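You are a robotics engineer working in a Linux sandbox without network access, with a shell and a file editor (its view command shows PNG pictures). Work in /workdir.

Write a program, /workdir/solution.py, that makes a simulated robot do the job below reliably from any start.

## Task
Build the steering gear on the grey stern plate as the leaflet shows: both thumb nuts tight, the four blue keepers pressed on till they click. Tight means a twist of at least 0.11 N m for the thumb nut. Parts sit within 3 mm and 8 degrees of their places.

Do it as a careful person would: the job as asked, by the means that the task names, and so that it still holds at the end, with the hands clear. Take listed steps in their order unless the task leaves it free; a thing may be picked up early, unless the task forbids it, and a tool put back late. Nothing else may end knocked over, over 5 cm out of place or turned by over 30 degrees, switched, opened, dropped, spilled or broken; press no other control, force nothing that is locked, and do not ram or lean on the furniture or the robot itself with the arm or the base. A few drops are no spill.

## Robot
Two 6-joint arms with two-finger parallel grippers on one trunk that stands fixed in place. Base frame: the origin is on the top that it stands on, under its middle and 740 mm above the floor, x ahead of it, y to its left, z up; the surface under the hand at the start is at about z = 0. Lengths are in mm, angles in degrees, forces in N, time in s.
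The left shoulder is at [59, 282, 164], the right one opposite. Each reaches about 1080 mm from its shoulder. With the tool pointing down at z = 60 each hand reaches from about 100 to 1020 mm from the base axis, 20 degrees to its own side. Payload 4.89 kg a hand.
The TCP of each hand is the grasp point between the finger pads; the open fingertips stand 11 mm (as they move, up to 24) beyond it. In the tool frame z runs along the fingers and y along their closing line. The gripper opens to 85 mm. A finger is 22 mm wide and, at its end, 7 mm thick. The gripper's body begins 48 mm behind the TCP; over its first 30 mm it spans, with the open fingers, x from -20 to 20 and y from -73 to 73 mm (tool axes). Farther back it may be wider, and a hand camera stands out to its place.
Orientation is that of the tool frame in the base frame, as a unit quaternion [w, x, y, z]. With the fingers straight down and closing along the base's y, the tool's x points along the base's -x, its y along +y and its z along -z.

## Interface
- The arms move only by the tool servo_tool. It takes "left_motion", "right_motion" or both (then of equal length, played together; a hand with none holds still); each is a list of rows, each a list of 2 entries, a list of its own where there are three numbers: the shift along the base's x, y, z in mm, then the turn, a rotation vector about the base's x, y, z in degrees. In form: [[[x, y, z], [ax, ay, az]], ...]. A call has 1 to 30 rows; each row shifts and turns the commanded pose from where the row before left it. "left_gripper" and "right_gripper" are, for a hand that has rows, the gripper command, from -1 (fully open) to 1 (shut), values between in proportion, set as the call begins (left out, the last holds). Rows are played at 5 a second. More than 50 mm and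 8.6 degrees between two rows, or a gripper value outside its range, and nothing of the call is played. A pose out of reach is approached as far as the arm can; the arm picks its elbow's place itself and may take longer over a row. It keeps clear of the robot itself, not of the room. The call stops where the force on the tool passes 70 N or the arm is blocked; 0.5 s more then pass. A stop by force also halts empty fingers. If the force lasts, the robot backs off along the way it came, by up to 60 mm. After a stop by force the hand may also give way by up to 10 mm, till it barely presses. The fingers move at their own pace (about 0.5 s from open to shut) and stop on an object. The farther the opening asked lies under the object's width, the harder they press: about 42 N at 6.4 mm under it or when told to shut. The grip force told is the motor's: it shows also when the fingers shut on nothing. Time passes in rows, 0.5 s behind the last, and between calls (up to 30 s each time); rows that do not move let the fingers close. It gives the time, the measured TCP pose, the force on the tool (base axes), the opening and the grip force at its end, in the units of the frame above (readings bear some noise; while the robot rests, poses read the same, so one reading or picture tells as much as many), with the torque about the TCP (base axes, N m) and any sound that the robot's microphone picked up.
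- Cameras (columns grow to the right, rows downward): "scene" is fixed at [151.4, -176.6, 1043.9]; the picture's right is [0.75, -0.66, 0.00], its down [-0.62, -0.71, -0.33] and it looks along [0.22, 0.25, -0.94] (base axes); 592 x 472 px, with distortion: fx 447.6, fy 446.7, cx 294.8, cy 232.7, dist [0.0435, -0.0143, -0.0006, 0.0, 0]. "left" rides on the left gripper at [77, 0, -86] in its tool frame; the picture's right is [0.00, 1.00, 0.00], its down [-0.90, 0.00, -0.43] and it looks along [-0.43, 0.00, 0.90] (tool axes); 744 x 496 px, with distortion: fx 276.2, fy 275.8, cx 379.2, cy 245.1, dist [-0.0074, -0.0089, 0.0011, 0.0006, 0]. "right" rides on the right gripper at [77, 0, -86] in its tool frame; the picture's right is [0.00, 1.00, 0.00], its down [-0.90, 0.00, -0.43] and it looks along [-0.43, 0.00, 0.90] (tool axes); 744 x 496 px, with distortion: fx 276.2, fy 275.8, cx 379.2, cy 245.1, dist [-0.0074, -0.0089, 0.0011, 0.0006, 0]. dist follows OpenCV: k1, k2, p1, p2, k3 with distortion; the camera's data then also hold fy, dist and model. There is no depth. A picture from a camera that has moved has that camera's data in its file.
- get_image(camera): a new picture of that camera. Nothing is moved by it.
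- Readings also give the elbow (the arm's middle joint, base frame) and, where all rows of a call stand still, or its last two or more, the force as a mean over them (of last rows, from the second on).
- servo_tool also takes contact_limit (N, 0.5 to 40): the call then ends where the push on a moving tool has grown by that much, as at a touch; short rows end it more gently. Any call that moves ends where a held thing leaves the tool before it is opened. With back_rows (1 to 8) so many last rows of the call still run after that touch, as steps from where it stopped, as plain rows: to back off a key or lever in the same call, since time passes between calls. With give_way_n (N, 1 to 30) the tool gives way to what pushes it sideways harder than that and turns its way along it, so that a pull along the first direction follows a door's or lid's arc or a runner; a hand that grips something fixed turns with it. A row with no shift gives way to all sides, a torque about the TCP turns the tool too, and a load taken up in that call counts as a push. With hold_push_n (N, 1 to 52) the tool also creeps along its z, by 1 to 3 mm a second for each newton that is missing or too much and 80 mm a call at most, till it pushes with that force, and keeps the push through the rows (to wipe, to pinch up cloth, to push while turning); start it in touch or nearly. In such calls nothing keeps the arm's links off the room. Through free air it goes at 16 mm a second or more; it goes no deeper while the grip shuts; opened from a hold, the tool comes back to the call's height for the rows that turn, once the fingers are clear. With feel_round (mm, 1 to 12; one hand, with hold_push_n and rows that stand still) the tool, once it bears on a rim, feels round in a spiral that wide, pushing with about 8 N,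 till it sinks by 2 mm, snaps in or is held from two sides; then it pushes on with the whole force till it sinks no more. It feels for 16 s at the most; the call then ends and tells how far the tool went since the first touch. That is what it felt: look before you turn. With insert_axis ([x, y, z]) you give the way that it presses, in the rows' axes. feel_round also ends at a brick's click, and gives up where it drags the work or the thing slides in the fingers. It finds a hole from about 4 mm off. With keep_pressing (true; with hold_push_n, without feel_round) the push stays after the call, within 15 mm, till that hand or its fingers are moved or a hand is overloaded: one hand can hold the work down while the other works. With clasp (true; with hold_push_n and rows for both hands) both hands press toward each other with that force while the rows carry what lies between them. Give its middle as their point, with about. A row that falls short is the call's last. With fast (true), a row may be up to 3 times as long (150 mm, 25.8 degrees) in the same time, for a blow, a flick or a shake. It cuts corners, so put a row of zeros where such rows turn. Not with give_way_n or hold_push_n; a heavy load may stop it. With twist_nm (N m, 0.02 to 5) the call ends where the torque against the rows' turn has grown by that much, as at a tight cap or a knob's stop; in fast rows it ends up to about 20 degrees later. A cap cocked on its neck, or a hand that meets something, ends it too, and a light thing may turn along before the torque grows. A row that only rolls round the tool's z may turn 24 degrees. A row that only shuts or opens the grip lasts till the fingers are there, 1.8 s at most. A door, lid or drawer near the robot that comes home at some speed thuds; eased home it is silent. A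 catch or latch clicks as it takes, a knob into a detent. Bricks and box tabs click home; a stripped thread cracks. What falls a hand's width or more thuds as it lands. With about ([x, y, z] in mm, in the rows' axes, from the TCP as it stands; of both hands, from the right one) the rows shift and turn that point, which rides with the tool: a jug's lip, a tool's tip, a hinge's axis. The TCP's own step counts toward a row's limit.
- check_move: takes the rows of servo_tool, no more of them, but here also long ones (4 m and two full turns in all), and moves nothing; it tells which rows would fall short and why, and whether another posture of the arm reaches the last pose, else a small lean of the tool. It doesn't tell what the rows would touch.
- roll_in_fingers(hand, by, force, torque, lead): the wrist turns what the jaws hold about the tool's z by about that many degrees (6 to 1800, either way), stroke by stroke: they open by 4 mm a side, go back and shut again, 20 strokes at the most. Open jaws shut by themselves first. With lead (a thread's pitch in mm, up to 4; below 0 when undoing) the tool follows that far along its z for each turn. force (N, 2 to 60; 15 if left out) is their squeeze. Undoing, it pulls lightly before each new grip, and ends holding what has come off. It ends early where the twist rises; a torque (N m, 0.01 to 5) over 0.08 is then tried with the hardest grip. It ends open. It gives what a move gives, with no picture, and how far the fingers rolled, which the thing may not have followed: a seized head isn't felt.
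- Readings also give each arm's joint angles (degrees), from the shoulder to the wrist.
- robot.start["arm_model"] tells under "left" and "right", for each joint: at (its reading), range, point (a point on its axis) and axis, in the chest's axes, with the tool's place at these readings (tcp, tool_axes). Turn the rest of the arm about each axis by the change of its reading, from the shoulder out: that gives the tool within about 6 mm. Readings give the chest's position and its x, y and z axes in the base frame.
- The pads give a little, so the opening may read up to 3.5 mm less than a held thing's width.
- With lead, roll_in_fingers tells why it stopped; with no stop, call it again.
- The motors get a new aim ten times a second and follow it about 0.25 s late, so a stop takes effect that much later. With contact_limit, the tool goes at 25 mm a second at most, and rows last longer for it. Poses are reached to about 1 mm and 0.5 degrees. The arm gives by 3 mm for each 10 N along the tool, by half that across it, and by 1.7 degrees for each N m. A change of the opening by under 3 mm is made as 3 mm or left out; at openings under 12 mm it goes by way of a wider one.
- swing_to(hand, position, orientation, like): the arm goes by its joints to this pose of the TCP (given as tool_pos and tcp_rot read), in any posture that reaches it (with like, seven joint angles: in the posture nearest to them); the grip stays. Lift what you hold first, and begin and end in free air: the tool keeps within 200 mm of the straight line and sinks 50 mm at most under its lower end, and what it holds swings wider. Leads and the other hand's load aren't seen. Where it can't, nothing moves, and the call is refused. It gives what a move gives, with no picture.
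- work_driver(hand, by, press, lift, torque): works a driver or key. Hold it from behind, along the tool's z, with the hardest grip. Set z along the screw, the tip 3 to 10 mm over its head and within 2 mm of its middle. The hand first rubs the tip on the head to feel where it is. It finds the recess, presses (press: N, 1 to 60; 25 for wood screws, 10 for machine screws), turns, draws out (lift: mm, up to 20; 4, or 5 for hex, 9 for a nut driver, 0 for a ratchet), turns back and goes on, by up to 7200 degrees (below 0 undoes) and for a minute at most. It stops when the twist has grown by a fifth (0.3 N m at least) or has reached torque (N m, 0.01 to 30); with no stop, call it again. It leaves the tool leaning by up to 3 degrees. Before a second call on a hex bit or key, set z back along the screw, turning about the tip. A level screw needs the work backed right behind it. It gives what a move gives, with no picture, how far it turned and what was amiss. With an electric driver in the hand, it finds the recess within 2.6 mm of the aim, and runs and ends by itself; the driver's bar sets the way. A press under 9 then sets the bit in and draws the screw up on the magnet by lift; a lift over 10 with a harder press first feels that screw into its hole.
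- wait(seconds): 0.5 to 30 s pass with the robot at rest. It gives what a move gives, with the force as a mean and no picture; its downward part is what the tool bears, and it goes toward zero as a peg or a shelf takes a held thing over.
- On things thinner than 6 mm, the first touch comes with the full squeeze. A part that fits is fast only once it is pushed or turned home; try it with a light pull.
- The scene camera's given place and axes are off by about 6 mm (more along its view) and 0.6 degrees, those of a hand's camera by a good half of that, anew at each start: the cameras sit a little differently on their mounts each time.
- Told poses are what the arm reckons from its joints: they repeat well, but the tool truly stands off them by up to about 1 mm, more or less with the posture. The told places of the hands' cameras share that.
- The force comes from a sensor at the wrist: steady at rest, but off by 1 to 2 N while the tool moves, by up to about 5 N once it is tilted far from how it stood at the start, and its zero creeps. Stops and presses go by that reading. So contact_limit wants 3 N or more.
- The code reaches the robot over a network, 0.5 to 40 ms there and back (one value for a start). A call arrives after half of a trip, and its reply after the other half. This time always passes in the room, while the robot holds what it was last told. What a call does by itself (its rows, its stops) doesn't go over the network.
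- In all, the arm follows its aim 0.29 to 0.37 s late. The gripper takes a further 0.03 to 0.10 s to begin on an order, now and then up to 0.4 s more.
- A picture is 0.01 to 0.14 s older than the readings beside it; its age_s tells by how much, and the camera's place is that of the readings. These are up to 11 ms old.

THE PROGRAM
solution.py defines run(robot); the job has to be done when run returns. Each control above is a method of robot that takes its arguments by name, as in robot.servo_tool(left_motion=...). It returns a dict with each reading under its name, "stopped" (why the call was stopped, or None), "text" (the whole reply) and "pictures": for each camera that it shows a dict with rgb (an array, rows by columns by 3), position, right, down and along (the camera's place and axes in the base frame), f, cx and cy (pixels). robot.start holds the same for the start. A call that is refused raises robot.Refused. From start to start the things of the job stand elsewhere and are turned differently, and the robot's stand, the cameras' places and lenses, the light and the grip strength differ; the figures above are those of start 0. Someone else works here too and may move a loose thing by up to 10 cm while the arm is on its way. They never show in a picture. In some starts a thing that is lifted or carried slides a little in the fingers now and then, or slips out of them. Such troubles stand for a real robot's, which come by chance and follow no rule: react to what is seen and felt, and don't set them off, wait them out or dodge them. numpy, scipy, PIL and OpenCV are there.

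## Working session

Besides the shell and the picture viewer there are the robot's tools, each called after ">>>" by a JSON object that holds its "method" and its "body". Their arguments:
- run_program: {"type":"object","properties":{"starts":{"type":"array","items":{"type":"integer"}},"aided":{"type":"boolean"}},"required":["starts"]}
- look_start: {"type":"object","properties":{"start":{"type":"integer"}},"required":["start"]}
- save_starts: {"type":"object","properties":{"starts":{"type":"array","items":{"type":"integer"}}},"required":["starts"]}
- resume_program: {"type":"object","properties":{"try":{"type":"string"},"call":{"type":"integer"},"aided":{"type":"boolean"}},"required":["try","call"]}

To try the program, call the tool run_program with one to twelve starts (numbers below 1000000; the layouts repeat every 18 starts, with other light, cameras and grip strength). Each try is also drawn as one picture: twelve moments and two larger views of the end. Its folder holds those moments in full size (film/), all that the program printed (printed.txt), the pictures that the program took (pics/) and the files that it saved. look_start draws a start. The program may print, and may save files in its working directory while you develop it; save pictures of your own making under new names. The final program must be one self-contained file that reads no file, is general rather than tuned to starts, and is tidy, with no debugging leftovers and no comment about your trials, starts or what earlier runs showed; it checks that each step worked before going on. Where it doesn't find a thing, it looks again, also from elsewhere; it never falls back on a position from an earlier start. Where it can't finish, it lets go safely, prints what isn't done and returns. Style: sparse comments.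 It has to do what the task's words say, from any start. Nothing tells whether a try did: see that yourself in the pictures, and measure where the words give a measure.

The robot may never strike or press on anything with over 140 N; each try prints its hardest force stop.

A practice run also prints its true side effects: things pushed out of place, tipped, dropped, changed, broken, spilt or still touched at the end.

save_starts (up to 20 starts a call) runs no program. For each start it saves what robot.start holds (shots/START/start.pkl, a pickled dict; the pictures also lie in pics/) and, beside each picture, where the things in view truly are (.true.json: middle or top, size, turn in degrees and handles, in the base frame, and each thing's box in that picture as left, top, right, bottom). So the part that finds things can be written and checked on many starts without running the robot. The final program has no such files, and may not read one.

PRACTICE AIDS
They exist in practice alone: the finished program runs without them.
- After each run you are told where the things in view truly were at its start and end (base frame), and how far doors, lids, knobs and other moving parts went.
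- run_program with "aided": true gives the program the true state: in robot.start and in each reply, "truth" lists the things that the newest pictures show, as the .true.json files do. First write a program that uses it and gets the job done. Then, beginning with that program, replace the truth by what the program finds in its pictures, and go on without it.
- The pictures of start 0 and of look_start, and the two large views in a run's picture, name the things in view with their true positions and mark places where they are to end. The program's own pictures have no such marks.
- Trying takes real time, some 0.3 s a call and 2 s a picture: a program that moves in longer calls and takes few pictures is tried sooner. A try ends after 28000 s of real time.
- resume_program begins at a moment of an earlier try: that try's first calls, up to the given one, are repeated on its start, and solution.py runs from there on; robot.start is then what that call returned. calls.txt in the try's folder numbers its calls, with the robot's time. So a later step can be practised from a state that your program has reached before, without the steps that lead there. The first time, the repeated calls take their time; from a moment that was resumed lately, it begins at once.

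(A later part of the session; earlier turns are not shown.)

```bash
cd /workdir && cat src/h_survey.py src/i_grasp.py src/j_hands.py
```

```text
# ---------------------------------------------------------------- the survey

LEVEL = spreads(20, 20, 20, 0.15, 0.15, 5)
ABOVE_ALL = 75.0


def outward(arm):
    return 1 if arm.side == "left" else -1


class Survey(Cell):
    """Finds the plate, the leaflet and the parts, and keeps the cameras true to the plate."""

    def __init__(self, robot):
        super().__init__(robot)
        self.fitted, self.last_seen = [], []

    def find_fixtures(self):
        for arm in self.arms:
            arm.glide(arm.aim.shifted(Z * max(2.0, 330 - arm.aim.p[2])), gap=OPEN)
        overviews = []
        for attempt in range(3):
            for arm, (x, y, azimuth) in itertools.product(self.arms, ((420, 60, 180), (330, 30, 90))):
                target = (x - 70 * attempt, (y + 90 * attempt) * outward(arm), 0)
                overviews += self.look_from((arm, viewpoint(target, (azimuth + turn) * outward(arm), 20, 440))
                                            for turn in (0, -25, 25, -50))
            self.plate = Body(PLATE, guess_plate(overviews), "plate")
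            for arm in self.arms:
                arm.mount.error[:] = 0
            fit(overviews, [(self.plate, spreads(20, 20, 1, 0.1, 0.1, 5))], reach=14, mounts=True)
            if agreement(overviews, self.plate, slack=1.5)[0] > 0.4:
                break
        else:
            raise Trouble("the stern plate isn't in sight")
        frame = self.plate.pose
        face = Body(LEAFLET_FACE, guess_leaflet(overviews, frame))
        fit(overviews, [(face, spreads(8, 8, 0.5, 0.1, 0.1, 2))], reach=14, cameras=False)
        stands, rack = Body(STANDS, frame, "stands"), Body(RACK, frame, "rack")
        self.fixtures += [self.plate, stands, rack, Body(LEAFLET, face.pose, "leaflet")]
        self.zones += [block(-400, 450, 345, 900, 45, frame), block(100, 450, 430, 900, 290, frame)]
        self.floor = ABOVE_ALL
        self.views = [view for arm in self.arms for view in self.calibrate(arm)]
        stands.pose = rack.pose = self.plate.pose

    def calibrate(self, arm):
        """Finds from pictures of the plate how the arm's camera sits and how far its reckoning is off."""
        views = []
        for x, azimuth, slant, distance in ((-50, 40, 18, 250), (-50, 90, 45, 235), (-30, 130, 16, 215),
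                                            (-60, 180, 42, 230), (-50, 225, 16, 240)):
            target = self.plate.pose((x, 0, 25))
            views += self.look_from((arm, viewpoint(target, (azimuth + turn) * outward(arm), slant, distance + back))
                                    for back in (0, 30, 70) for turn in (0, 20, -20))
        seen = Body(PLATE, self.plate.pose, "plate")
        for reach in (16, 4):
            fit(views, [(seen, LEVEL)], reach=reach, mounts=True)
        if len(views) < 3 or agreement(views, seen)[0] < 0.5:
            raise Trouble(f"the {arm.side} camera doesn't show the plate clearly")
        if arm is self.arms[0]:
            self.plate.pose = seen.pose.shifted(-Z * seen.pose((-50, 0, 0))[2])
        shift = self.plate.pose((-50, 0, 50)) - seen.pose((-50, 0, 50))
        arm.mount.bias += shift
        arm.aim, arm.at = arm.aim.shifted(shift), arm.at.shifted(shift)
        arm.mount.grey = plate_grey(views, self.plate)
        return views

    def sweep(self, turn):
        """Pictures of the whole work place from above."""
        views = []
        for arm in self.arms:
            rows = (20, 200) if arm.side == "left" else (-160, -350)
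            for x, y in [(x, rows[0]) for x in (-210, -30, 150)] + [(x, rows[1]) for x in (150, -30, -210)]:
                target = self.plate.pose((x, y, 0))
                azimuth = (60 if x > 0 else 100) * outward(arm) + turn
                views += self.look_from((hand, viewpoint(target, azimuth + swing, slant, distance))
                                        for hand in (arm, self.other(arm)) for slant, distance in ((14, 290), (28, 340))
                                        for swing in (0, 30, -30, 60, -60, 90, -90, 130, -130, 180))
        return views

    def look_round(self, point, distance):
        """Pictures of a spot from four sides."""
        target = np.r_[point[:2], 10]
        arms = sorted(self.arms, key=lambda arm: -outward(arm) * point[1])
        views = []
        for azimuth in (45, 135, 225, 315):
            views += self.look_from((arm, viewpoint(target, azimuth * outward(arms[0]) + swing, slant, distance + back))
                                    for slant, back in ((30, 0), (15, 30), (25, 100)) for arm in arms
                                    for swing in (0, 25, -25))
        return views

    def missing(self):
        counts = {kind: count - sum(part.name == kind for part in self.parts) for kind, count in KIT.items()}
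        return {kind: count for kind, count in counts.items() if count}

    def gather(self, views, low, high):
        """Takes note of the missing parts that surely show between two corners; tells the doubtful ones."""
        doubtful = []
        for part, sureness in find_parts(views, self.things(), self.missing(), np.r_[low[:2], 1.5], np.r_[high[:2], 92]):
            part.views = best_views(views, part, self.things(), 4)
            (self.parts if sureness > SURE else doubtful).append(part)
        return doubtful

    def search_near(self, point, reach, distance):
        if self.missing():
            return self.gather(self.look_round(point, distance), point - reach, point + reach)
        return []

    def search(self):
        """Looks, first where they were last seen, till all parts of the kit are known."""
        while self.last_seen:
            for part in self.search_near(self.last_seen.pop(), 150, 250):
                self.search_near(part.middle, 70, 200)
        for turn in (0, 70, -70):
            if not self.missing():
                return
            views, self.views = self.sweep(turn) + self.views, []
            middle = self.plate.pose.p
            for part in self.gather(views, np.maximum(middle - (400, 520, 0), (10, -600, 0)), middle + (330, 380, 0)):
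                self.search_near(part.middle, 70, 200)

    def lose(self, part):
        if part in self.parts:
            self.parts.remove(part)
            self.last_seen.append(part.middle)
        if part in self.fitted:
            self.fitted.remove(part)


# ---------------------------------------------------------------- grasps

ALL_ROUND = tuple(range(0, 360, 15))
ROUNDABOUT = [rot(Z, yaw) for yaw in ALL_ROUND]
ACROSS, ALONG, FLAT = ROUNDABOUT[::12], ROUNDABOUT[6::12], [rot(X, 90), rot(X, -90)]
# Where the pads may lie: a middle, axes whose y is the closing line, half the length and height, and the width.
HANDLES = {
    "servo": [((0, 0, 33), ALONG, 20, 12, 29.5), ((0, 0, 18), ACROSS, 14, 16, 60)],
    "nut": [((0, 0, 17), ROUNDABOUT, 0, 5, 22)],
    "bush": [((0, 0, 24), ROUNDABOUT, 0, 3.7, 19)],
    "keeper": [((0, 0, 8.6), ROUNDABOUT, 0, 4, 14)],
    "horn": [((0, 0, 8), ACROSS + ALONG, 8, 6, 16.2)],
    **{kind: [((0, 0, 8.9), ROUNDABOUT, 0, 8.9, 16), ((0, 0, -12), ALONG, 0, 8, 6), ((-x, 0, 2.2), FLAT, 20, 5.8, 4.5)]
       for kind, x in zip(TILLERS, (24, 34))},
    **{kind: [((0, 0, 2.15), ACROSS, 28, 2.15, 9)] for kind in LINKS},
}
PLAY = 4.5
# How a part is best laid down to be gripped anew, and how else.
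RESTS = {
    **{kind: ([np.eye(3)], [rot(Y, 90), rot(Y, -90)]) for kind in ("servo", *ROUND)},
    **{kind: ([np.eye(3)], []) for kind in LINKS}, **{kind: (FLAT, []) for kind in TILLERS}, "horn": ([np.eye(3)], FLAT),
}


@functools.lru_cache(maxsize=None)
def grasps(kind):
    """The ways to hold a part: the tool's axes and a width, with places for the fingertips and how well each holds."""
    table = []
    for centre, frames, half, height, width in HANDLES[kind]:
        patch = np.array([(x, 0, z) for x in np.arange(-half, half + 1, 2) for z in np.linspace(-height, height, 15)])
        for frame, lean in itertools.product(frames, range(-180, 180, 10)):
            R = frame @ rot(Y, lean) @ DOWN
            face = patch @ rot(Y, lean) @ DOWN
            x, y, z = ((SHAPES[kind].points - centre) @ R).T
            out = np.abs(y) - width / 2
            tips, holds = [], []
            for side in np.linspace(-1, 1, 11) * max(10, half - 3):
                by_tip = (out > 0.3) & (out < PLAY + 8.5) & (np.abs(x - side) < 12.2)
                by_back = (out > 0.3) & (out < PLAY + 14.3) & (np.abs(x - side) < 9)
                deepest = np.r_[z[by_tip] - 1.2, z[by_back] + 5, face[:, 2].max() + 1, face[:, 2].min() + 22].min()
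                depths = deepest - np.arange(0, 8, 0.5 if kind in LINKS else 1)
                inside = np.minimum(11 - np.abs(face[:, 0] - side), depths[:, None] - face[:, 2])
                bites = np.clip(inside / 2 + 0.25, 0, 1).sum(1) * height / 7.5 / min(half + 1, 7)
                loss = abs(side) * (0.003 if half > 10 else 0.012) + 0.3 * (width < 7)
                tips += [centre + R @ (side, 0, depth) for depth in depths[bites > 2.5]]
                holds += [1.3 * bite / (bite + 3) - loss for bite in bites[bites > 2.5]]
            if tips:
                order = np.argsort(holds)[::-1]
                table.append((R, width, np.array(tips)[order], np.array(holds)[order]))
    return table


def squared(part):
    """The part, with its frame put the way that suits its handles where its symmetry leaves a choice."""
    z = part.pose.R[:, 2]
    if part.name in LINKS and z[2] < 0:
        part.pose = part.pose @ Pose((0, 0, 4.3), rot(X, 180))
    if part.name in ROUND and abs(z[2]) < 0.97:
        y = unit(np.cross(z, Z))
        part.pose = Pose(part.pose.p, np.array([np.cross(y, z), y, z]).T)
    return part


@functools.lru_cache(maxsize=None)
def finger_sweep(width):
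    """The space that the fingers sweep as they shut on a width."""
    boxes, tip = [], tip_reach(width)
    for half, outer, end in ((11, 7.5, tip), (8, 13.5, tip - 6)):
        boxes += [(-half, half, *sorted((side * width / 2, side * (width / 2 + PLAY + outer))), tip - 38, end)
                  for side in (1, -1)]
    return Shape(boxes, step=3)


def leeway(body, things, limit):
    near = [thing for thing in things if thing.distance(body.middle[None], 0)[0] < body.shape.radius + limit]
    return min([limit, body.points[:, 2].min() + 1] + [body.clearance(thing, limit) for thing in near])


def finger_room(tool, width, things):
    return leeway(Body(finger_sweep(width), tool), things, 3.0)


def hand_room(tool, width, things):
    """The hand's least clearance at a grasp and on its way there."""
    bodies = gripper_at(tool, width + 2 * PLAY)[1:]
    for back in (30, 60, 90):
        bodies += gripper_at(backed(tool, back), width + 2 * PLAY)
    return min(leeway(body, things, 10.0) for body in bodies)


class Plan:
    """An arm, its tool's pose in the part's frame, the width that it grips, and the part's pose to come."""

    def __init__(self, arm, tool, width, goal, score):
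        self.arm, self.tool, self.width, self.goal, self.score = arm, tool, width, goal, score
        self.opening = width + 2 * PLAY


class Planner(Survey):
    """Chooses an arm and a grasp that serve both where a part lies and where it is to go."""

    def __init__(self, robot):
        super().__init__(robot)
        self.spurned, self.costs = [], {}

    def strain(self, arm, tool):
        """How awkward a tool pose and the way to it are for an arm; infinite where it can't go there."""
        joints = [arm.joints(pose) for pose in (tool, backed(tool, 90), tool.shifted(Z * 90))]
        if (any(q is None for q in joints) or self.room(arm, joints, 30, hand=False, alone=True).min() < 8
                or any(arm is tried and max(tool.gap_to(pose)) < 25 for tried, pose in self.spurned)):
            return np.inf
        q = joints[0]
        return (0.12 * (q[5] / 150) ** 2 + 0.1 * ((q[4] - 90) / 70) ** 2 + 0.1 * ((q[2] - 105) / 55) ** 4
                - 1e-4 * outward(arm) * tool.p[1] + 0.04)

    def cost(self, tool, width, things):
        """For each arm, what speaks against a tool pose, the fingers aside."""
        key = width, tuple(np.round(tool.R.ravel(), 1)), tuple(np.round(tool.p / 8))
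        if key not in self.costs:
            costs = np.array([self.strain(arm, tool) for arm in self.arms])
            room = hand_room(tool, width, things) if costs.min() < np.inf else 0
            self.costs[key] = costs + (0.3 * (1 - room / 10) ** 2 if room > 2.5 else np.inf)
        return self.costs[key]

    def plan(self, part, goal, yaws, steepest, things):
        """The best plan to bring a part to a goal, turned by one of the yaws, with the tool leaning no more than given."""
        def cramp(tool, width):
            room = finger_room(tool, width, things)
            return 0.3 * (1 - room / 3) ** 2 if room > 0.45 else np.inf

        options = []
        for R, width, tips, merits in grasps(part.name):
            fine = (steepest > 5) | (np.hypot(*tips.T[:2]) < 0.1)
            for pose, limit in ((part.pose, 62), (goal, steepest)):
                x, y, z = pose.R[2] @ R
                lean = np.degrees(np.arccos(np.clip(-z, -1, 1)))
                lowest = pose(tips)[:, 2] - 11 * abs(x) - (width / 2 + PLAY + 7.5) * abs(y)
                fine, merits = fine & (lean <= limit) & (lowest > 0.3), merits - lean / 250 - (lean / 110) ** 2
            if fine.any():
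                options.append((merits[fine], [R, width, tips[fine] - tip_reach(width) * R[:, 2]]))
        best, bar = None, -np.inf
        goals = [goal.turned(rot(Z, yaw)) for yaw in yaws]
        for merits, (R, width, places) in sorted(options, key=lambda option: -option[0][0]):
            if merits[0] < bar + 0.06:
                break
            costs = self.cost(part.pose @ Pose(places[0], R), width, things)
            if merits[0] - costs.min() <= bar:
                continue
            costs = costs + [self.cost(turned @ Pose(places[0], R), width, things) for turned in goals]
            ends = np.argsort(costs.min(1))[:4]
            for merit, place in zip(merits, places):
                tool = Pose(place, R)
                if merit - costs.min() <= bar:
                    break
                merit -= cramp(part.pose @ tool, width)
                for end in ends:
                    score = merit - costs[end].min()
                    score -= cramp(goals[end] @ tool, width) if score > bar else 0
                    if score > bar:
                        best, bar = Plan(self.arms[costs[end].argmin()], tool, width, goals[end], score), score + 0.01
            bar += 0.002
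        return best

    def free_spots(self, part):
        """Places on the mat with room all round, the best first."""
        spots = np.array([(x, y, 0.0) for x in range(220, 520, 15) for y in range(-300, 300, 15)])
        spots = spots[np.abs(self.plate.pose.local(spots)[:, 1] + 80) < 300]
        room = np.min([thing.distance(spots + Z * 8) for thing in self.things(part) + self.zones], axis=0)
        merit = np.minimum(room, 55 + part.shape.radius) - 0.03 * np.linalg.norm(spots - self.plate.pose.p, axis=1)
        for _ in range(3):
            spot = spots[merit.argmax()]
            yield spot
            merit[np.linalg.norm(spots - spot, axis=1) < 120] = -np.inf

    def plan_stopover(self, part, onward):
        """A plan to lay a part down where onward(part) gives a plan, or else from where it can be stood upright."""
        things = self.things(part)
        best, others = RESTS[part.name]

        def laying(body, R, spot, yaws):
            return self.plan(body, resting(part.shape, R, spot).shifted(Z * 3), yaws, 55, things)

        for rests in (best, others):
            for spot, R in itertools.product(self.free_spots(part), rests):
                anyhow = laying(part, R, spot, ALL_ROUND[::2])
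                if anyhow and rests is best and part.name in ROUND:
                    return anyhow
                plans = []
                for turned in [turn @ R for turn in ROUNDABOUT[::2]] if anyhow else ():
                    lain = squared(Body(part.shape, resting(part.shape, turned, spot), part.name))
                    first = laying(part, turned, spot, (0,))
                    second = first and (onward(lain) if rests is best else laying(lain, best[0], spot, ALL_ROUND[::2]))
                    if second:
                        plans.append((first.score + 2 * second.score, first))
                if plans:
                    return max(plans, key=lambda pair: pair[0])[1]
        return None


def resting(shape, R, spot):
    """The pose of a shape that lies on the table, turned like this, with its middle over a spot."""
    return Pose(spot - R @ shape.middle * (1, 1, 0) - Z * (shape.points @ R[2]).min(), R)


# ---------------------------------------------------------------- picking up and laying down

class Hands(Planner):
    """Picks parts up, lays them down and watches them in the fingers."""

    def confirm(self, view, part):
        """Raises Trouble where the view shows that the part, or a loose one near it, has been moved."""
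        moved = []
        for body in self.things(*self.fixtures, *self.fitted):
            if np.linalg.norm(body.middle - part.middle) < 110 + body.shape.radius:
                others = self.things(body)
                trial = Body(body.shape, body.pose)
                fit([view], [(trial, spreads(1.2, 1.2, 0.5, 1.5, 1.5, 2))], others=others, reach=5, cameras=False)
                score, count = agreement([view], trial, others, slack=1.0)
                if count > 40 and score < (0.5 if body is part else 0.38):
                    moved.append(body)
        for body in moved:
            self.lose(body)
        if moved:
            raise Trouble(f"the {moved[0].name} isn't where it was")

    def pick(self, part, plan):
        arm = plan.arm
        arm.grip(plan.opening)
        try:
            self.make_way(arm, [backed(part.pose @ plan.tool, back) for back in (90, 0)], 30)
            self.travel(arm, backed(part.pose @ plan.tool, 90))
        except Trouble:
            self.spurned.append((arm, part.pose @ plan.tool))
            raise
        views = []
        for back in (90, 32):
            arm.glide(backed(part.pose @ plan.tool, back), step=25)
            views.append(self.look(arm))
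            self.confirm(views[-1], part)
            fit(part.views + views, [(part, spreads(1.5, 1.5, 0.5, 0.7, 0.7, 3))], others=self.things(part), reach=4)
        fit(views[-1:], [(part, spreads(0.5, 0.5, 0.1, 0.1, 0.1, 0.5))], others=self.things(part), reach=3, cameras=False)
        tool = part.pose @ plan.tool
        arm.glide(backed(tool, 27), step=8)
        early = arm.feel(23 * tool.R[:, 2], 4, 4) or arm.feel(4 * tool.R[:, 2], 1, 3)
        if early:
            arm.move(backed(arm.aim, 0.6))
            if np.linalg.norm(arm.at.p - tool.p) > 2.8:
                arm.move(backed(tool, 40), step=10)
                self.spurned.append((arm, tool))
                self.lose(part)
                raise Trouble(f"the fingers met something on the way to the {part.name}")
        arm.grip(0)
        arm.held, arm.width, arm.taken = part, plan.width, part.pose
        arm.grasp = plan.tool.inv().shifted(arm.at.local(tool.p) * (1, 0, 1))
        arm.glide(arm.aim.shifted(Z * 6), step=2)
        arm.glide(arm.aim.shifted(Z * 30), step=10)
        if not arm.holds():
            raise Trouble(f"the {part.name} isn't in the fingers")

    def release(self, arm):
        """Opens the fingers and draws the hand back."""
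        arm.held = None
        arm.grip(arm.width + 2 * PLAY)
        arm.move(backed(arm.aim, 12), step=4)
        arm.move(backed(arm.aim, 23), step=12)

    def lay_down(self, arm, goal):
        part = arm.held
        tool = goal @ arm.grasp.inv()
        self.travel(arm, tool.shifted(Z * 25))
        if not arm.feel(-Z * 17, 4, 4) and arm.feel(-Z * 14, 1, 3):
            arm.move(arm.aim.shifted(Z * 0.3))
        self.release(arm)
        self.lose(part)

    def set_aside(self, arm):
        """Lays what the arm holds on a free spot, the way up that it was found."""
        part, self.costs = arm.held, {}
        goals = [resting(part.shape, turn @ arm.taken.R, spot).shifted(Z * 3)
                 for spot in self.free_spots(part) for turn in ROUNDABOUT[::3]]
        costs = [self.cost(goal @ arm.grasp.inv(), arm.width, self.things())[self.arms.index(arm)] for goal in goals]
        self.lay_down(arm, goals[np.argmin(costs)])

    def recover(self):
        """After trouble: takes note of what has left the fingers, lays down what hasn't, and lifts the hands."""
        for arm in self.arms:
            arm.rest()
            arm.aim, arm.booked = arm.at, []
            if arm.held and not arm.holds():
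                self.lose(arm.held)
                arm.held = None
                arm.grip(arm.width + 2 * PLAY)
            arm.move(arm.aim.shifted(Z * np.clip(150 - arm.aim.p[2], 0, 80)), step=10)
        for arm in self.arms:
            if arm.held:
                self.set_aside(arm)

    def post_watcher(self, arm, target, marks, tools):
        """Takes the other arm to where its camera sees the marks round a target, clear of these poses of this arm."""
        watcher = self.other(arm)
        hand = gripper_at(tools[0], arm.gap)
        sight = unit(tools[0](CAMERA.p) - target)
        choices = []
        for azimuth, slant in itertools.product(range(0, 360, 15), (45, 58, 68)):
            way = rot(Z, azimuth) @ rot(Y, slant) @ Z
            seen = in_sight(target + 180 * way, marks, hand + self.things(*self.fitted), np.zeros((0, 4))).mean()
            merit = seen + 0.6 * np.linalg.norm(np.cross(way, sight)[:2]) + 0.5 * abs(np.cross(way, sight)[2])
            choices += [(merit - distance / 250, viewpoint(target, azimuth, slant, distance, roll, squint))
                        for distance in (150, 185, 230) for roll in range(0, 360, 45) for squint in (2, 25)]
        watcher.grip(20)
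        arm.booked = [q for q in (arm.joints(tool, strict=False) for tool in tools) if q is not None]
        here, ranked = self.now(watcher), []
        for merit, pose in choices:
            q = watcher.joints(pose)
            if q is not None:
                ranked.append((merit - np.abs(q - here).sum() / 2500 - 0.1 * ((q[4] - 90) / 70) ** 2, q, pose))
        ranked.sort(key=lambda choice: -choice[0])
        tries = 0
        for i in range(0, len(ranked), 40):
            batch = ranked[i:i + 40]
            for (_, _, pose), room in zip(batch, self.room(watcher, [q for _, q, _ in batch])):
                if room > 12 and tries < 6:
                    tries += 1
                    try:
                        self.travel(watcher, pose, shoo=False)
                        arm.booked = []
                        return
                    except Trouble:
                        break
        raise Trouble("the other hand finds no place to watch from")

    def measure(self, part, supports, spread, reach):
        """Fits a part and what it goes on to a picture from each hand; tells how well it shows."""
        views = [self.look(arm) for arm in self.arms]
        loose = [(part, spread)] + [(body, spreads(0.6, 0.6, 0.3, 0.6, 0.6, 1 + 4 * (body.name in TILLERS))) for body in supports]
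        others = self.things(part, self.plate, *supports)
        fit(views, loose, [self.plate], others, reach)
        part.views = views
        for arm in self.arms:
            if arm.held is part:
                arm.grasp = arm.at.inv() @ part.pose
        return agreement(views, part, self.things(), slack=1.0)[0]
```

```bash
cd /workdir && cat src/k_build.py dev3.py dev_log.py dev2.py dev_state.py mkstate.py lg.py sm.py dv.py build.py | cut -c1-220
```

```text
# ---------------------------------------------------------------- building

TAPS = [rot(Z, yaw) @ X * radius for radius, count in ((0, 1), (0.5, 6), (1.0, 11)) for yaw in np.arange(count) * 360 / count]
LINK_DIP = 6.0
NUT_GRIP_LEVEL = 66.5


class Seat:
    """A place for a part: where it lies on the plate, and how far above it the part starts to go in."""

    def __init__(self, kind, at, entry, steepest, push, yaws=(0,), on=()):
        self.kind, self.at, self.entry, self.steepest, self.push, self.yaws = kind, at, entry, steepest, push, yaws
        self.on, self.part = on, None

    def supports(self):
        return [seat.part for seat, _ in self.on]

    def pins(self):
        """Where the things that it goes on have their pins, shafts or holes."""
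        return np.array([seat.part.pose(point) for seat, point in self.on])

    def pose(self, plate):
        pose = Pose(plate(self.at), rot(Z, heading(plate.R[:, 0])))
        if self.on:
            pose.p[:2] = self.pins().mean(0)[:2]
        if self.kind == "horn":
            pose.R = rot(Z, heading(self.supports()[0].pose.R[:, 0]))
        if self.kind in LINKS:
            pose.R = rot(Z, heading(np.subtract(*self.pins())))
        return pose


def leaflet_steps():
    servo = Seat("servo", (-100, 40, 12), 15.5, 22, 8)
    nuts = [Seat("nut", (*at, 52), 12, 2, 0, ALL_ROUND) for at in STUDS]
    bushes = [Seat("bush", (*at, 35.6), 18, 12, 12, ALL_ROUND) for at in TUBES]
    red, green = [Seat(kind, (*at, ARM_LEVEL), 32.5, 65, 5, on=[(bush, (0, 0, 28))])
                  for kind, at, bush in zip(TILLERS, TUBES, bushes)]
    horn = Seat("horn", (-100, 26, ARM_LEVEL), 12, 12, 12, on=[(servo, (0, -14, 64))])
    pins = [(red, (-40, 0, 17)), (green, (-40, 0, 17)), (green, (-70, 0, 17)), (horn, (30, 0, 17))]
    level = ARM_LEVEL + ARM_THICK
    links = [Seat("tie bar", (-40, 0, level), 14.5, 12, 4, (0, 180), pins[:2]),
             Seat("drag link", (-70, -12, level), 14.5, 12, 4, (0, 180), pins[2:])]
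    keepers = [Seat("keeper", (0, 0, level + LINK_THICK), 10, 12, 33, ALL_ROUND, [pin]) for pin in pins]
    return [servo, *nuts, *bushes, red, green, horn, *links, *keepers]


class Builder(Hands):
    def fetch(self, seat):
        """Takes a part for a seat in a grasp that serves there, by way of the mat if it has to."""
        for _ in range(4):
            self.search()
            goal = seat.pose(self.plate.pose)
            parts = [squared(part) for part in self.things(*self.fitted) if part.name == seat.kind]
            if not parts:
                raise Trouble(f"no {seat.kind} is in sight")

            def onward(body):
                return self.plan(body, goal, seat.yaws, seat.steepest, self.things(part))

            plans = []
            for part in parts:
                self.costs = {}
                plans.append((onward(part), part))
            plan, part = max(plans, key=lambda pair: pair[0].score if pair[0] else -np.inf)
            if plan:
                self.pick(part, plan)
                return plan
            self.costs = {}
            plan = self.plan_stopover(part, onward)
            if not plan:
                raise Trouble(f"the {seat.kind} can't be gripped where it lies")
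            self.pick(part, plan)
            self.lay_down(plan.arm, plan.goal)
        raise Trouble(f"the {seat.kind} doesn't come to lie well")

    def aim_for(self, seat, near):
        """The seat's pose, turned as near to a pose as the part's symmetry allows."""
        goal = seat.pose(self.plate.pose)
        if seat.kind in ROUND:
            return Pose(goal.p, between(near.R[:, 2], Z) @ near.R)
        return min((goal.turned(rot(Z, yaw)) for yaw in seat.yaws), key=lambda pose: pose.gap_to(near)[1])

    def height(self, seat, part):
        return part.pose.p[2] - self.plate.pose(seat.at)[2]

    def line_up(self, seat, plan):
        """Brings the held part to just above its seat, by what both cameras show."""
        arm, part = plan.arm, plan.arm.held
        tool = plan.goal @ arm.grasp.inv()
        high = 60 if seat.kind == "servo" else seat.entry + 14
        tools = [tool.shifted(Z * high), tool, backed(tool, 40), tool.shifted(Z * (high + 15))]
        self.make_way(arm, tools, 30)
        self.travel(arm, tools[0])
        marks = np.vstack([plan.goal.shifted(Z * rise)(part.shape.points[::25]) for rise in (seat.entry, high)])
        self.post_watcher(arm, marks.mean(0), marks, tools)
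        score = self.measure(part, seat.supports(), spreads_in(arm.at.R, 2.5, 0.8, 2.5, 1.5, 6, 2), 8)
        for _ in range(4):
            if score < 0.45 or not arm.holds():
                raise Trouble(f"the {part.name} doesn't sit well in the fingers")
            tool = self.aim_for(seat, part.pose).shifted(Z * (seat.entry + 3)) @ arm.grasp.inv()
            arm.glide(Pose(np.r_[tool.p[:2], max(tool.p[2], arm.aim.p[2])], tool.R), tool, step=8, turn=3)
            score = self.measure(part, seat.supports(), spreads_in(arm.at.R, 1, 1, 1, 1, 3, 1), 4)
            off, askew = part.pose.gap_to(self.aim_for(seat, part.pose).shifted(Z * (seat.entry + 3)))
            if off < 1.5 and askew < 1.5:
                return

    def tap_in(self, arm, place, tip=(0, 0, 0), lift=1.0):
        """Taps round about till the held part's tip goes in; place(shift) is its pose with the tip so far off the rim."""
        part, rim = arm.held, place(0 * Z)(tip)[2]
        for offset in TAPS:
            arm.steer([place(offset + 1.5 * Z + shift * (1, 1, lift)) @ arm.grasp.inv() for shift in arm.zigzag()])
            arm.feel(-Z * 5.5, 0.7, 5)
            if part.pose(tip)[2] < rim - 2:
                return
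            arm.move(arm.aim.shifted(Z * 2.5))
        raise Trouble(f"the {part.name} doesn't go in")

    def enter(self, arm, seat):
        self.tap_in(arm, self.aim_for(seat, arm.held.pose).shifted(Z * seat.entry).shifted)

    def hook_on(self, arm, seat):
        """Puts a link's first eye on its pin, swings that tiller till the second eye is over its own, and lowers it."""
        part, tiller = arm.held, seat.supports()[0]
        level = self.aim_for(seat, part.pose)
        first, second = seat.pins()
        first[2] = second[2] = level.p[2] + seat.entry
        eye = X * (part.shape.high[0] - 7) * np.sign(level.local(first)[0])
        length = 2 * np.linalg.norm(eye)

        def spanning(a, b):
            R = between(level.R @ eye, a - b) @ level.R
            return Pose(a - R @ eye, R)

        def swing(target):
            turns = np.arange(-20, 20, 0.02)
            spoke = (first - tiller.pose.p) * (1, 1, 0)
            pins = first + np.outer(np.cos(np.radians(turns)) - 1, spoke) + np.outer(np.sin(np.radians(turns)), np.cross(Z, spoke))
            best = np.abs(np.hypot(np.linalg.norm((pins - target)[:, :2], axis=1), LINK_DIP) - length).argmin()
            return turns[best], pins[best]

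        def over_second(shift):
            return spanning(swing(second + shift)[1] + Z * (shift[2] - LINK_DIP), second + shift)

        self.tap_in(arm, spanning(first, second + Z * LINK_DIP).shifted, eye)
        self.tap_in(arm, over_second, -eye, lift=0)
        turn, pin = swing(second)
        for body in self.fitted:
            if body is tiller or body.name in TILLERS and seat.kind == "drag link":
                body.pose = body.pose.turned(rot(Z, turn))
            elif body.name == "tie bar":
                body.pose = body.pose.shifted((pin - first) * 4 / 7)
        arm.move(arm.aim.turned(between(part.pose.R[:, 2], Z), part.pose(-eye * 0.6)), step=1, turn=1)

    def push_home(self, arm, seat):
        part = arm.held
        for _ in range(5):
            arm.feel(-Z * max(0.5, self.height(seat, part) - 1), 1.5, 6)
            if self.height(seat, part) < 1.5:
                break
        arm.feel(-Z * (2 + seat.push / 3), 0.7, max(3, seat.push))

    def click_home(self, arm, most):
        """Pushes down, harder and harder, till there is a click; tells whether there was."""
        zero = arm.force[2]
        for _ in range(16):
            arm.move(arm.aim.shifted(-Z * 1.6), step=0.8)
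            if "click" in arm.text:
                return True
            if arm.force[2] - zero > most:
                break
        return False

    def free_sector(self, arm, tool, width):
        """From and to which clockwise turn the open hand is clear round an upright tool pose."""
        things, ends = self.things(), []
        for step in (-4, 4):
            turn = 0
            while abs(turn) < 120:
                pose = tool.turned(rot(Z, -turn - step))
                if (finger_room(pose, width, things) < 1.5 or hand_room(pose, width, things) < 3
                        or not self.clear(arm, pose, hand=False, alone=True)):
                    break
                turn += step
            ends.append(turn)
        return ends

    def screw(self, arm, seat):
        """Runs a nut down in strokes with a light grip, then tightens it with a hard one."""
        part, width = arm.held, arm.width
        arm.feel(-Z * 8, 0.8, 3.5)
        middle = np.r_[part.pose.p[:2], self.plate.pose.p[2] + NUT_GRIP_LEVEL + tip_reach(width)]
        tool = Pose(middle, between(arm.aim.R[:, 2], -Z) @ arm.aim.R)
        low, high = self.free_sector(arm, tool, width)
        if high - low < 30:
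            raise Trouble("there is no room to turn the nut")
        self.make_way(arm, [tool.turned(rot(Z, -turn)) for turn in np.linspace(low, high, 7)], 20)
        arm.held, part.pose = None, self.aim_for(seat, part.pose)
        arm.grip(width + 2 * PLAY)
        arm.glide(tool, step=3)
        turned, firm = 0, False
        while turned < 3600:
            arm.roll(low + wrap(heading(arm.aim.R[:, 0]) - heading(tool.R[:, 0])), 23.5, width + 2 * PLAY,
                     np.clip(middle[2] - arm.aim.p[2], -3, 3))
            zero = arm.torque[2]
            if firm:
                firm = arm.roll(min(high - low, 56), 2, 0, twist_nm=0.14)
                if firm and abs(arm.torque[2] - zero) > 0.125:
                    return
            else:
                firm = arm.roll(high - low, 23.5, width - 2, -0.8, twist_nm=0.06)
            turned += high - low
        raise Trouble("the nut doesn't get tight")

    def fit_part(self, seat):
        plan = self.fetch(seat)
        arm, part = plan.arm, plan.arm.held
        self.line_up(seat, plan)
        if seat.kind in LINKS:
            self.hook_on(arm, seat)
        else:
            self.enter(arm, seat)
        if seat.kind == "nut":
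            self.screw(arm, seat)
        elif seat.kind == "keeper":
            self.click_home(arm, seat.push)
        else:
            self.push_home(arm, seat)
        arm.move(arm.at)
        self.release(arm)
        part.pose = self.aim_for(seat, part.pose)
        score = self.measure(part, seat.supports(), spreads(1, 1, 3, 1, 1, 4), 6)
        off, askew = part.pose.gap_to(self.aim_for(seat, part.pose))
        print(seat.kind, round(score, 2), round(off, 2), round(askew, 1), round(self.height(seat, part), 2))
        seat.part = part
        self.fitted.append(part)

    def build(self, count=14):
        self.find_fixtures()
        for seat in leaflet_steps()[:count]:
            for attempt in range(3):
                try:
                    self.fit_part(seat)
                    break
                except Trouble as trouble:
                    print(trouble)
                    self.recover()
            else:
                return
def snap(b,name,part):
    vs=[b.look(a) for a in b.arms]
    pickle.dump(dict(views=[pack(v) for v in vs],before=scene(b),after=scene(b),part=(b.fixtures+b.parts).index(part),supports=[]),open(f'{name}.pkl','wb'))
STIFFNESS=np.array([6.7,6.7,3.4])
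def prod(point,azimuth,lean):
    R = rot(Z, azimuth) @ rot(Y, lean) @ upright(180)
    return Pose(point - R @ (11, 0, tip_reach(0)), R)
def stances(self,points,touched):
    options={}
    for arm,role in itertools.product(self.arms,(0,1)):
        options[arm,role]=[]
        things=self.things(*touched[:role+1])
        for azimuth,lean in itertools.product(range(0,360,20),(15,25,35,45)):
            pose=prod(points[role],azimuth,lean)
            cost=self.strain(arm,pose)+lean/300
            if cost<np.inf and min(leeway(body,things,5) for body in gripper_at(pose.shifted(-Z*3*role),0))>2:
                options[arm,role].append((cost,pose,np.delete(arm.balls(arm.joints(pose),0),LINK_BALLS+np.array([0,1,4,5]),0)))
    pairs=[]
    for arm in self.arms:
        for (a,hold,A),(b,press,B) in itertools.product(options[arm,0],options[self.other(arm),1]):
            room=(cdist(A[:,:3],B[:,:3])-A[:,3:]-B[:,3]).min()
            if room>8: pairs.append((a+b-min(room,25)/100,arm,hold,press,room))
    log('OPTIONS',[len(v) for v in options.values()],len(pairs))
    for cost,arm,hold,press,room in sorted(pairs,key=lambda p:p[0]):
        if gripper_at(hold,0)[0].clearance(gripper_at(press,0)[0])>8:
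            log('STANCE',arm.side,round(cost,2),round(room),hold.R[:,2],press.R[:,2]); yield arm,hold,press
def bear(arm,zero,push):
    R=arm.aim.R
    arm.move(arm.aim.shifted(R@((push+arm.force-zero)@R/STIFFNESS)),step=2)
def press(b,seat,k,DOWNF,follow):
    part,sup=seat.part,seat.supports()[0]
    def points():
        away=unit((sup.pose.p-part.pose.p)*(1,1,0))
        return [sup.pose((0,0,sup.shape.high[2] if 0 else (14 if sup.name=='horn' else 18)))+4.5*away,part.pose((0,0,13))],away
    pts,away=points()
    H,hold,prs=next(stances(b,pts,(sup,part))); P=b.other(H)
    for a in b.arms: a.grip(0)
    b.make_way(H,[backed(hold,50),hold],25); b.travel(H,backed(hold,50)); b.travel(P,backed(prs,50),shoo=False)
    b.measure(part,[sup],spreads(1.5,1.5,1,1,1,4),6)
    new,away=points(); hold=hold.shifted(new[0]-pts[0]); prs=prs.shifted(new[1]-pts[1])
    H.glide(backed(hold,12).shifted(Z*3),hold.shifted(Z*3),step=10); P.glide(backed(prs,12).shifted(Z*5),prs.shifted(Z*5),step=10)
    H.rest(); zh=H.force.copy(); P.rest(); zp=P.force.copy()
    H.feel(-Z*7,0.7,3); log('H touch',H.at.p-hold.p)
    for f in (12,DOWNF,DOWNF): bear(H,zh,-Z*f+away*2); log('H',H.at.p-hold.p,H.force-zh,'snap' in H.text)
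    anchor=H.at.p.copy()
    for i in range(18):
        f=P.force-zp
        P.move(P.aim.shifted(-Z*1.3+f*(1,1,0)/8),step=0.8); sn='snap' in P.text
        H.rest()
        if f[2]>0.5 or sn: log('P',k,i,P.at.p-prs.p,P.force-zp,'H',H.at.p-anchor,H.force-zh,sn or 'snap' in H.text)
        if sn or (P.force-zp)[2]>(20,20,20,13)[k]: break
        if follow and (anchor-H.at.p)@away>0.25: H.move(H.aim.shifted(away*min(1.0,1.5*(anchor-H.at.p)@away)))
    snap(b,f'p{k}',part)
    P.move(prs.shifted(Z*5),step=1.5); P.move(backed(prs,50),step=15)
    H.move(hold.shifted(Z*4),step=1.5); H.move(backed(hold,50),step=15)
    b.measure(part,[sup],spreads(1,1,1,1,1,4),4)
def job(b,seats):
    for k,seat in enumerate(seats[10:]):
        plan=b.fetch(seat); arm,part=plan.arm,plan.arm.held
        b.line_up(seat,plan); b.enter(arm,seat)
        arm.feel(-Z*4,0.7,3); log('KEEPER at',rel(part.pose.p))
        arm.move(arm.at); b.release(arm); part.pose=b.aim_for(seat,part.pose).shifted(Z*1)
        b.measure(part,seat.supports(),spreads(1,1,3,1,1,4),6); seat.part=part; b.fitted.append(part)
    log('PLACED',NCALL[0])
    for k,seat in enumerate(seats[10:]): press(b,seat,k,30,k==2)
def run(robot): resumed(robot,job)
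import pickle,time,sys,traceback,re
np.set_printoptions(precision=2,suppress=True,linewidth=200)
LOG=open('log.txt','w'); B=None; NCALL=[0]; T=[0.0]
def log(*a): print(*a,file=LOG,flush=True)
def rel(p): return B.plate.pose.local(p) if B is not None and hasattr(B,'plate') else p
def callers():
    f=sys._getframe(2); out=[]
    while f:
        if f.f_code.co_name not in ('play','move','read','rest','<listcomp>','<genexpr>','wrapped','look','look_'): out.append(f.f_code.co_name)
        f=f.f_back
    return '<'.join(out[:2])
class Spy:
    def __init__(s,r): s.r=r; s.start=r.start; s.Refused=r.Refused
    def __getattr__(s,n):
        def wrapped(**k):
            rep=getattr(s.r,n)(**k); NCALL[0]+=1
            if 'time_s' in rep: T[0]=rep['time_s']
            if n in('servo_tool','roll_in_fingers','wait','swing_to'):
                who=callers()
                side=k.get('hand') or ('left' if 'left_motion' in k else 'right' if 'right_motion' in k else None)
                if side is None:
                    f=sys._getframe(1); side=f.f_locals['self'].side if 'self' in f.f_locals and hasattr(f.f_locals['self'],'side') else 'left'
                arm=B.arms[SIDES.index(side)]
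                p=np.array(rep[side+'_tool_pos'])+arm.mount.bias
                extra=[l for l in rep['text'].split('\n') if not re.match(r'(left|right)_|time_s|chest|stopped',l) and l.strip()]
                log(f"#{NCALL[0]} {T[0]:.0f}s {side[0]} {n[:4]} {who} p{rel(p)} F{np.array(rep[side+'_force'])} T{np.array(rep[side+'_torque'])} g{rep[side+'_finger_gap']}/{rep[side+'_grip_force']}",(rep['stopped'] or ''
            return rep
        return wrapped
def pack(v):
    return dict(jpg=v.rgb,told=(v.told.p,v.told.R),focus=v.focus,centre=v.centre,dist=v.dist,own=v.own,side=v.side,error=v.mount.error.copy(),bias=v.mount.bias.copy(),balls=v.balls,hands=v.hands,grey=v.mount.grey)
_look=Cell.look
def look_(self,arm):
    v=_look(self,arm); v.side=arm.side; v.hands=[(a.at.p,a.at.R,a.gap) for a in (arm,self.other(arm))]; return v
Cell.look=look_
def scene(self): return [(b.name,b.pose.p.copy(),b.pose.R.copy()) for b in self.fixtures+self.parts]
NM=[0]
_measure=Hands.measure
def measure(self,part,supports,*a,**k):
    before=scene(self); p0=part.pose; s0=[b.pose for b in supports]
    r=_measure(self,part,supports,*a,**k); NM[0]+=1
    pickle.dump(dict(views=[pack(v) for v in part.views],before=before,after=scene(self),part=(self.fixtures+self.parts).index(part),supports=[(self.fixtures+self.parts).index(b) for b in supports]),open(f'm{NM[0]:02d}.p
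    log(f'MEASURE m{NM[0]:02d}',part.name,np.round(r,2),'at',rel(part.pose.p),'moved',part.pose.p-p0.p,np.degrees(rotvec(part.pose.R@p0.R.T)),'tilt',round(angle(part.pose.R[:,2],Z),1),'sup',[(rel(b.pose.p),round(heading(
    return r
Hands.measure=measure
_confirm=Hands.confirm
def confirm(self,view,part):
    out=[]
    for body in self.things(*self.fixtures,*self.fitted):
        if np.linalg.norm(body.middle-part.middle)<110+body.shape.radius:
            others=self.things(body); t=Body(body.shape,body.pose)
            fit([view],[(t,spreads(1.2,1.2,0.5,1.5,1.5,2))],others=others,reach=5,cameras=False)
            sc,n=agreement([view],t,others,slack=1.0); out.append(f"{'*'*(body is part)}{body.name[:4]} {sc:.2f}/{n} d{np.linalg.norm(t.middle-body.middle):.1f}")
    log('CONFIRM',*out); NM[0]+=1
    pickle.dump(dict(views=[pack(view)],before=scene(self),after=scene(self),part=(self.fixtures+self.parts).index(part),supports=[]),open(f'c{NM[0]:02d}.pkl','wb'))
    return _confirm(self,view,part)
Hands.confirm=confirm
_pick=Hands.pick
def pick(self,part,plan):
    a,b=part.pose@plan.tool,plan.goal@plan.tool
    log(f'PICK {part.name} at {rel(part.pose.p)} {plan.arm.side} lean {angle(a.R[:,2],-Z):.0f}/{angle(b.R[:,2],-Z):.0f} score {plan.score:.2f} tip {plan.tool((0,0,tip_reach(plan.width)))} to {rel(plan.goal.p)} cpu {time.
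    return _pick(self,part,plan)
Hands.pick=pick
_find=find_parts
def find_parts(views,known,wanted,low,high):
    r=_find(views,known,wanted,low,high); log('FIND',len(views),wanted,[(b.name[:4],round(float(s),2),rel(b.middle).round(),round(angle(b.pose.R[:,2],Z))) for b,s in r])
    if len(views)<8 or len(r)<sum(wanted.values()):
        NM[0]+=1; pickle.dump(dict(views=[pack(v) for v in views],before=scene(B),wanted=wanted,low=low,high=high),open(f'f{NM[0]:02d}.pkl','wb'))
    return r
_print=print
def print(*a,**k):
    _print(*a,**k)
    if 'file' not in k: log('PRINT',*a)
def dev_run(robot,job):
    global B
    B=Builder(Spy(robot))
    try: job(B)
    except Exception: log(traceback.format_exc()); _print(traceback.format_exc()[-600:])
    _print('calls',NCALL[0],'time',T[0],'cpu',round(time.process_time()))
def run(robot): dev_run(robot,lambda b:b.build(14))
STATE={'scene': [('trunk', [0.0, 0.0, 0.0], [[1.0, 0.0, 0.0], [0.0, 1.0, 0.0], [0.0, 0.0, 1.0]]), ('plate', [371.73480993423567, 70.51174212299932, 0.2281246740691103], [[0.9999863173287175, 0.0025626186577994846, -0.004
def restore(b):
    sh=dict(SHAPES,plate=PLATE,stands=STANDS,rack=RACK,leaflet=LEAFLET,trunk=TRUNK)
    bodies=[Body(sh[n],Pose(p,R),n) for n,p,R in STATE['scene']]
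    b.fixtures=[x for x in bodies if x.name not in SHAPES]; b.parts=[x for x in bodies if x.name in SHAPES]
    b.plate=[x for x in bodies if x.name=='plate'][0]; frame=b.plate.pose; b.views=[]
    b.zones+=[block(-400,450,345,900,45,frame),block(100,450,430,900,290,frame)]; b.floor=ABOVE_ALL
    for arm in b.arms:
        e,bias,grey=STATE['mounts'][arm.side]; arm.mount.error[:]=e; arm.mount.bias[:]=bias; arm.mount.grey=np.array(grey,np.float32); arm.rest(); arm.aim=arm.at
    seats=leaflet_steps()
    for seat in seats[:STATE['n']]:
        g=seat.pose(frame).p
        seat.part=min((x for x in b.parts if x.name==seat.kind),key=lambda x:np.linalg.norm(x.pose.p-g)); b.fitted.append(seat.part)
    return seats
def resumed(robot,job):
    robot.start.setdefault('arm_model',STATE['model']); dev_run(robot,lambda b:job(b,restore(b)))
# mkstate.py run mNN nfitted -> dev_state.py (embedded state for resume_program)
import sys,pickle,base64,zlib,numpy as np
run,m,n=sys.argv[1],sys.argv[2],int(sys.argv[3])
d=pickle.load(open(f'/workdir/runs/{run}/{m}.pkl','rb'))
st=pickle.load(open('/workdir/shots/%d/start.pkl'%(int(run.split('start')[1])%18),'rb'))
S=dict(scene=[(a,b.tolist(),c.tolist()) for a,b,c in d['after']],mounts={v['side']:(v['error'].tolist(),v['bias'].tolist(),v['grey'].tolist()) for v in d['views']},model=st['arm_model'],n=n)
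open('/workdir/dev_state.py','w').write('STATE='+repr(S)+'''
def restore(b):
    sh=dict(SHAPES,plate=PLATE,stands=STANDS,rack=RACK,leaflet=LEAFLET,trunk=TRUNK)
    bodies=[Body(sh[n],Pose(p,R),n) for n,p,R in STATE['scene']]
    b.fixtures=[x for x in bodies if x.name not in SHAPES]; b.parts=[x for x in bodies if x.name in SHAPES]
    b.plate=[x for x in bodies if x.name=='plate'][0]; frame=b.plate.pose; b.views=[]
    b.zones+=[block(-400,450,345,900,45,frame),block(100,450,430,900,290,frame)]; b.floor=ABOVE_ALL
    for arm in b.arms:
        e,bias,grey=STATE['mounts'][arm.side]; arm.mount.error[:]=e; arm.mount.bias[:]=bias; arm.mount.grey=np.array(grey,np.float32); arm.rest(); arm.aim=arm.at
    seats=leaflet_steps()
    for seat in seats[:STATE['n']]:
        g=seat.pose(frame).p
        seat.part=min((x for x in b.parts if x.name==seat.kind),key=lambda x:np.linalg.norm(x.pose.p-g)); b.fitted.append(seat.part)
    return seats
def resumed(robot,job):
    robot.start.setdefault('arm_model',STATE['model']); dev_run(robot,lambda b:job(b,restore(b)))
''')
import sys,re
# lg.py run first last [skip-regex]
L=open(f'/workdir/runs/{sys.argv[1]}/log.txt').read().split('\n')
a,b=int(sys.argv[2]),int(sys.argv[3]); skip=sys.argv[4] if len(sys.argv)>4 else 'glide|wait|steer|CONFIRM|grip<post|release<'
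n=0
for l in L:
    m=re.match(r'#(\d+)',l)
    if m: n=int(m[1])
    if a<=n<=b and (not re.search(skip,l) or 'stopped' in l):
        l=re.sub(r" (left|right) joints allow a turn about the tool's z of: \[.*?\]",'',l); l=re.sub(r' own \[array.*','',l); l=re.sub(r'stopped in row (\d+) \(\w+ hand\):',r'@\1',l)
        l=re.sub(r'\s+',' ',l).replace('[ ','[').replace(' ]',']').replace('array','').replace(' serv ',' ').replace('np.float64','')
        if len(sys.argv)<6: l=re.sub(r' T\[.*?\]','',l)
        print(l[:600])
# sm.py run half name... : overlay sheet of recorded measurements
from dv import *
import sys
ims=[]; half=float(sys.argv[2]); size=400 if len(sys.argv)<7 else 330
for n in sys.argv[3:]:
    raw=n.endswith('r'); run=sys.argv[1]
    if ':' in n: run,n=n.split(':')
    vs,B,part,sup,_=rec(run,n.rstrip('r'))
    near=[b for b in B if b.name not in('leaflet','trunk','stands','rack') and b.distance(part.middle[None])[0]<half*1.5]
    ims+=[show(v,part.middle-Z*half*0.25,half,[] if raw else near,size=size,label=n+v.side[0]) for v in vs]
sheet(ims,4,'v/a.png')
# development helpers on top of core
from core import *
import pickle,glob,json,time
np.set_printoptions(precision=2,suppress=True,linewidth=200)
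def load(f): return pickle.load(open(f,'rb'))
def mkview(pic,mount,gap=85.3):
    v=View(pic,mount); v.blockers=gripper_at(v.told@CAMERA.inv(),gap)[:2]; return v
def sheet(ims,n,f):
    ims=list(ims)
    while len(ims)%n: ims.append(np.zeros_like(ims[0]))
    cv2.imwrite(f,np.vstack([np.hstack(ims[i:i+n]) for i in range(0,len(ims),n)]))
def show(view,t,half,bodies=(),size=500,label=None,gam=0.7,others=()):
    u=view.project(np.array(t,float)); h=half*view.scale(np.array(t,float)); s=size/(2*h)
    M=np.array([[s,0,size/2-u[0]*s],[0,s,size/2-u[1]*s]])
    im=cv2.warpAffine(view.rgb[...,::-1],M,(size,size),flags=cv2.INTER_CUBIC)
    im=np.ascontiguousarray((255*(im/255.)**gam).astype(np.uint8))
    for b in bodies:
        _,uv,_=view.outline(b,[o for o in list(bodies)+list(others) if o is not b])
        for q in uv@M[:,:2].T+M[:,2]: cv2.circle(im,tuple(int(round(x*16)) for x in q),14,(255,0,255),-1,cv2.LINE_AA,4)
    if label: cv2.putText(im,label,(5,20),0,0.6,(0,0,255),2)
    return im
def whole(view,bodies=(),k=1,label=None,gam=0.7):
    im=cv2.resize(view.rgb[...,::-1],None,fx=k,fy=k,interpolation=cv2.INTER_CUBIC)
    im=np.ascontiguousarray((255*(im/255.)**gam).astype(np.uint8))
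    for b in bodies:
        _,uv,_=view.outline(b,[o for o in bodies if o is not b])
        for q in (uv+0.5)*k-0.5: cv2.circle(im,tuple(int(round(x*16)) for x in q),8,(255,0,255),-1,cv2.LINE_AA,4)
    if label: cv2.putText(im,label,(5,20),0,0.6,(0,0,255),2)
    return im
def tri(pairs):
    A=np.zeros((3,3));b=np.zeros(3)
    for v,u in pairs:
        d=v.rays([u])[0]; M=np.eye(3)-np.outer(d,d); A+=M; b+=M@v.pose.p
    return np.linalg.solve(A,b)
def unpack(d,mounts):
    m=mounts.setdefault(d['side'],Mount()); m.error[:]=d['error']; m.bias[:]=d['bias']
    R=d['told'][1]
    pic=dict(position=d['told'][0],right=R[:,0],down=R[:,1],along=R[:,2],f=d['focus'][0],fy=d['focus'][1],cx=d['centre'][0],cy=d['centre'][1],dist=d['dist'],rgb=d['jpg'])
    (p,R,g),(p2,R2,g2)=d['hands']
    v=View(pic,m,gripper_at(Pose(p,R),g)[:2]+gripper_at(Pose(p2,R2),g2),d['balls']); v.own=d['own'].copy(); v.side=d['side']; return v
SURV={int(f.split('start')[1].split('/')[0])%18:f for f in sorted(glob.glob('/workdir/runs/0[01][019]_start*/survey.pkl'))}
def survey(L):
    d=load(SURV[L]); M={}
    out={k:[unpack(x,M) for x in d[k]] for k in ('over','cal','sweep')}
    out['plate']=P=Pose(*d['plate']); lf=Body(LEAFLET_FACE,Pose(d['leaflet'][0]*(1,1,0)+(0,0,5),rot(Z,heading(d['leaflet'][1][:,0]))@rot(Y,-LEAFLET_SLOPE)))
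    fit(out['over']+out['sweep'],[(lf,spreads(8,8,0.5,0.1,0.1,2))],reach=14,cameras=False); out['leaflet']=lf.pose
    out['fixtures']=[Body(PLATE,P,'plate'),Body(STANDS,P,'stands'),Body(RACK,P,'rack'),Body(LEAFLET,out['leaflet'],'leaflet'),Body(Shape([(-70,45,-45,45,100,215)],[(0,0,53,0,100),(60,420,92,0,60),(60,-420,92,0,60)],step=
    for side,m in M.items(): m.grey=plate_grey([v for v in out['cal'] if v.side==side],out['fixtures'][0])
    return out
NAMES={'steering servo':'servo','rudder bush':'bush','servo horn':'horn','thumb nut':'nut','link keeper':'keeper','red tiller':'red tiller','green tiller':'green tiller','tie bar':'tie bar','drag link':'drag link'}
def truth(L):
    seen={}
    for f in glob.glob(f'/workdir/shots/{L}/pics/*.true.json'):
        for t in json.load(open(f))['things']:
            if t['name'] in NAMES: seen[(t['name'],tuple(t['centre']))]=dict(t,kind=NAMES[t['name']])
    return list(seen.values())
ALLSH=dict(SHAPES,plate=PLATE,stands=STANDS,rack=RACK,leaflet=LEAFLET,trunk=TRUNK)
def rec(run,name,when='after'):
    d=load(f'/workdir/runs/{run}/{name}.pkl'); M={}
    vs=[unpack(x,M) for x in d['views']]
    for v,x in zip(vs,d['views']): v.mount.grey=x['grey']
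    B=[Body(ALLSH[n],Pose(p,R),n) for n,p,R in d.get(when,d['before'])]
    return vs,B,(B[d['part']] if 'part' in d else None),[B[i] for i in d.get('supports',[])],d
import glob,sys
s=''.join(open(f).read() for f in sorted(glob.glob('/workdir/src/*.py')))
open('/workdir/core.py','w').write(s)
for f in sys.argv[1:]: s+='\n\n'+open(f).read()
open('/workdir/solution.py','w').write(s.rstrip()+'\n')
```

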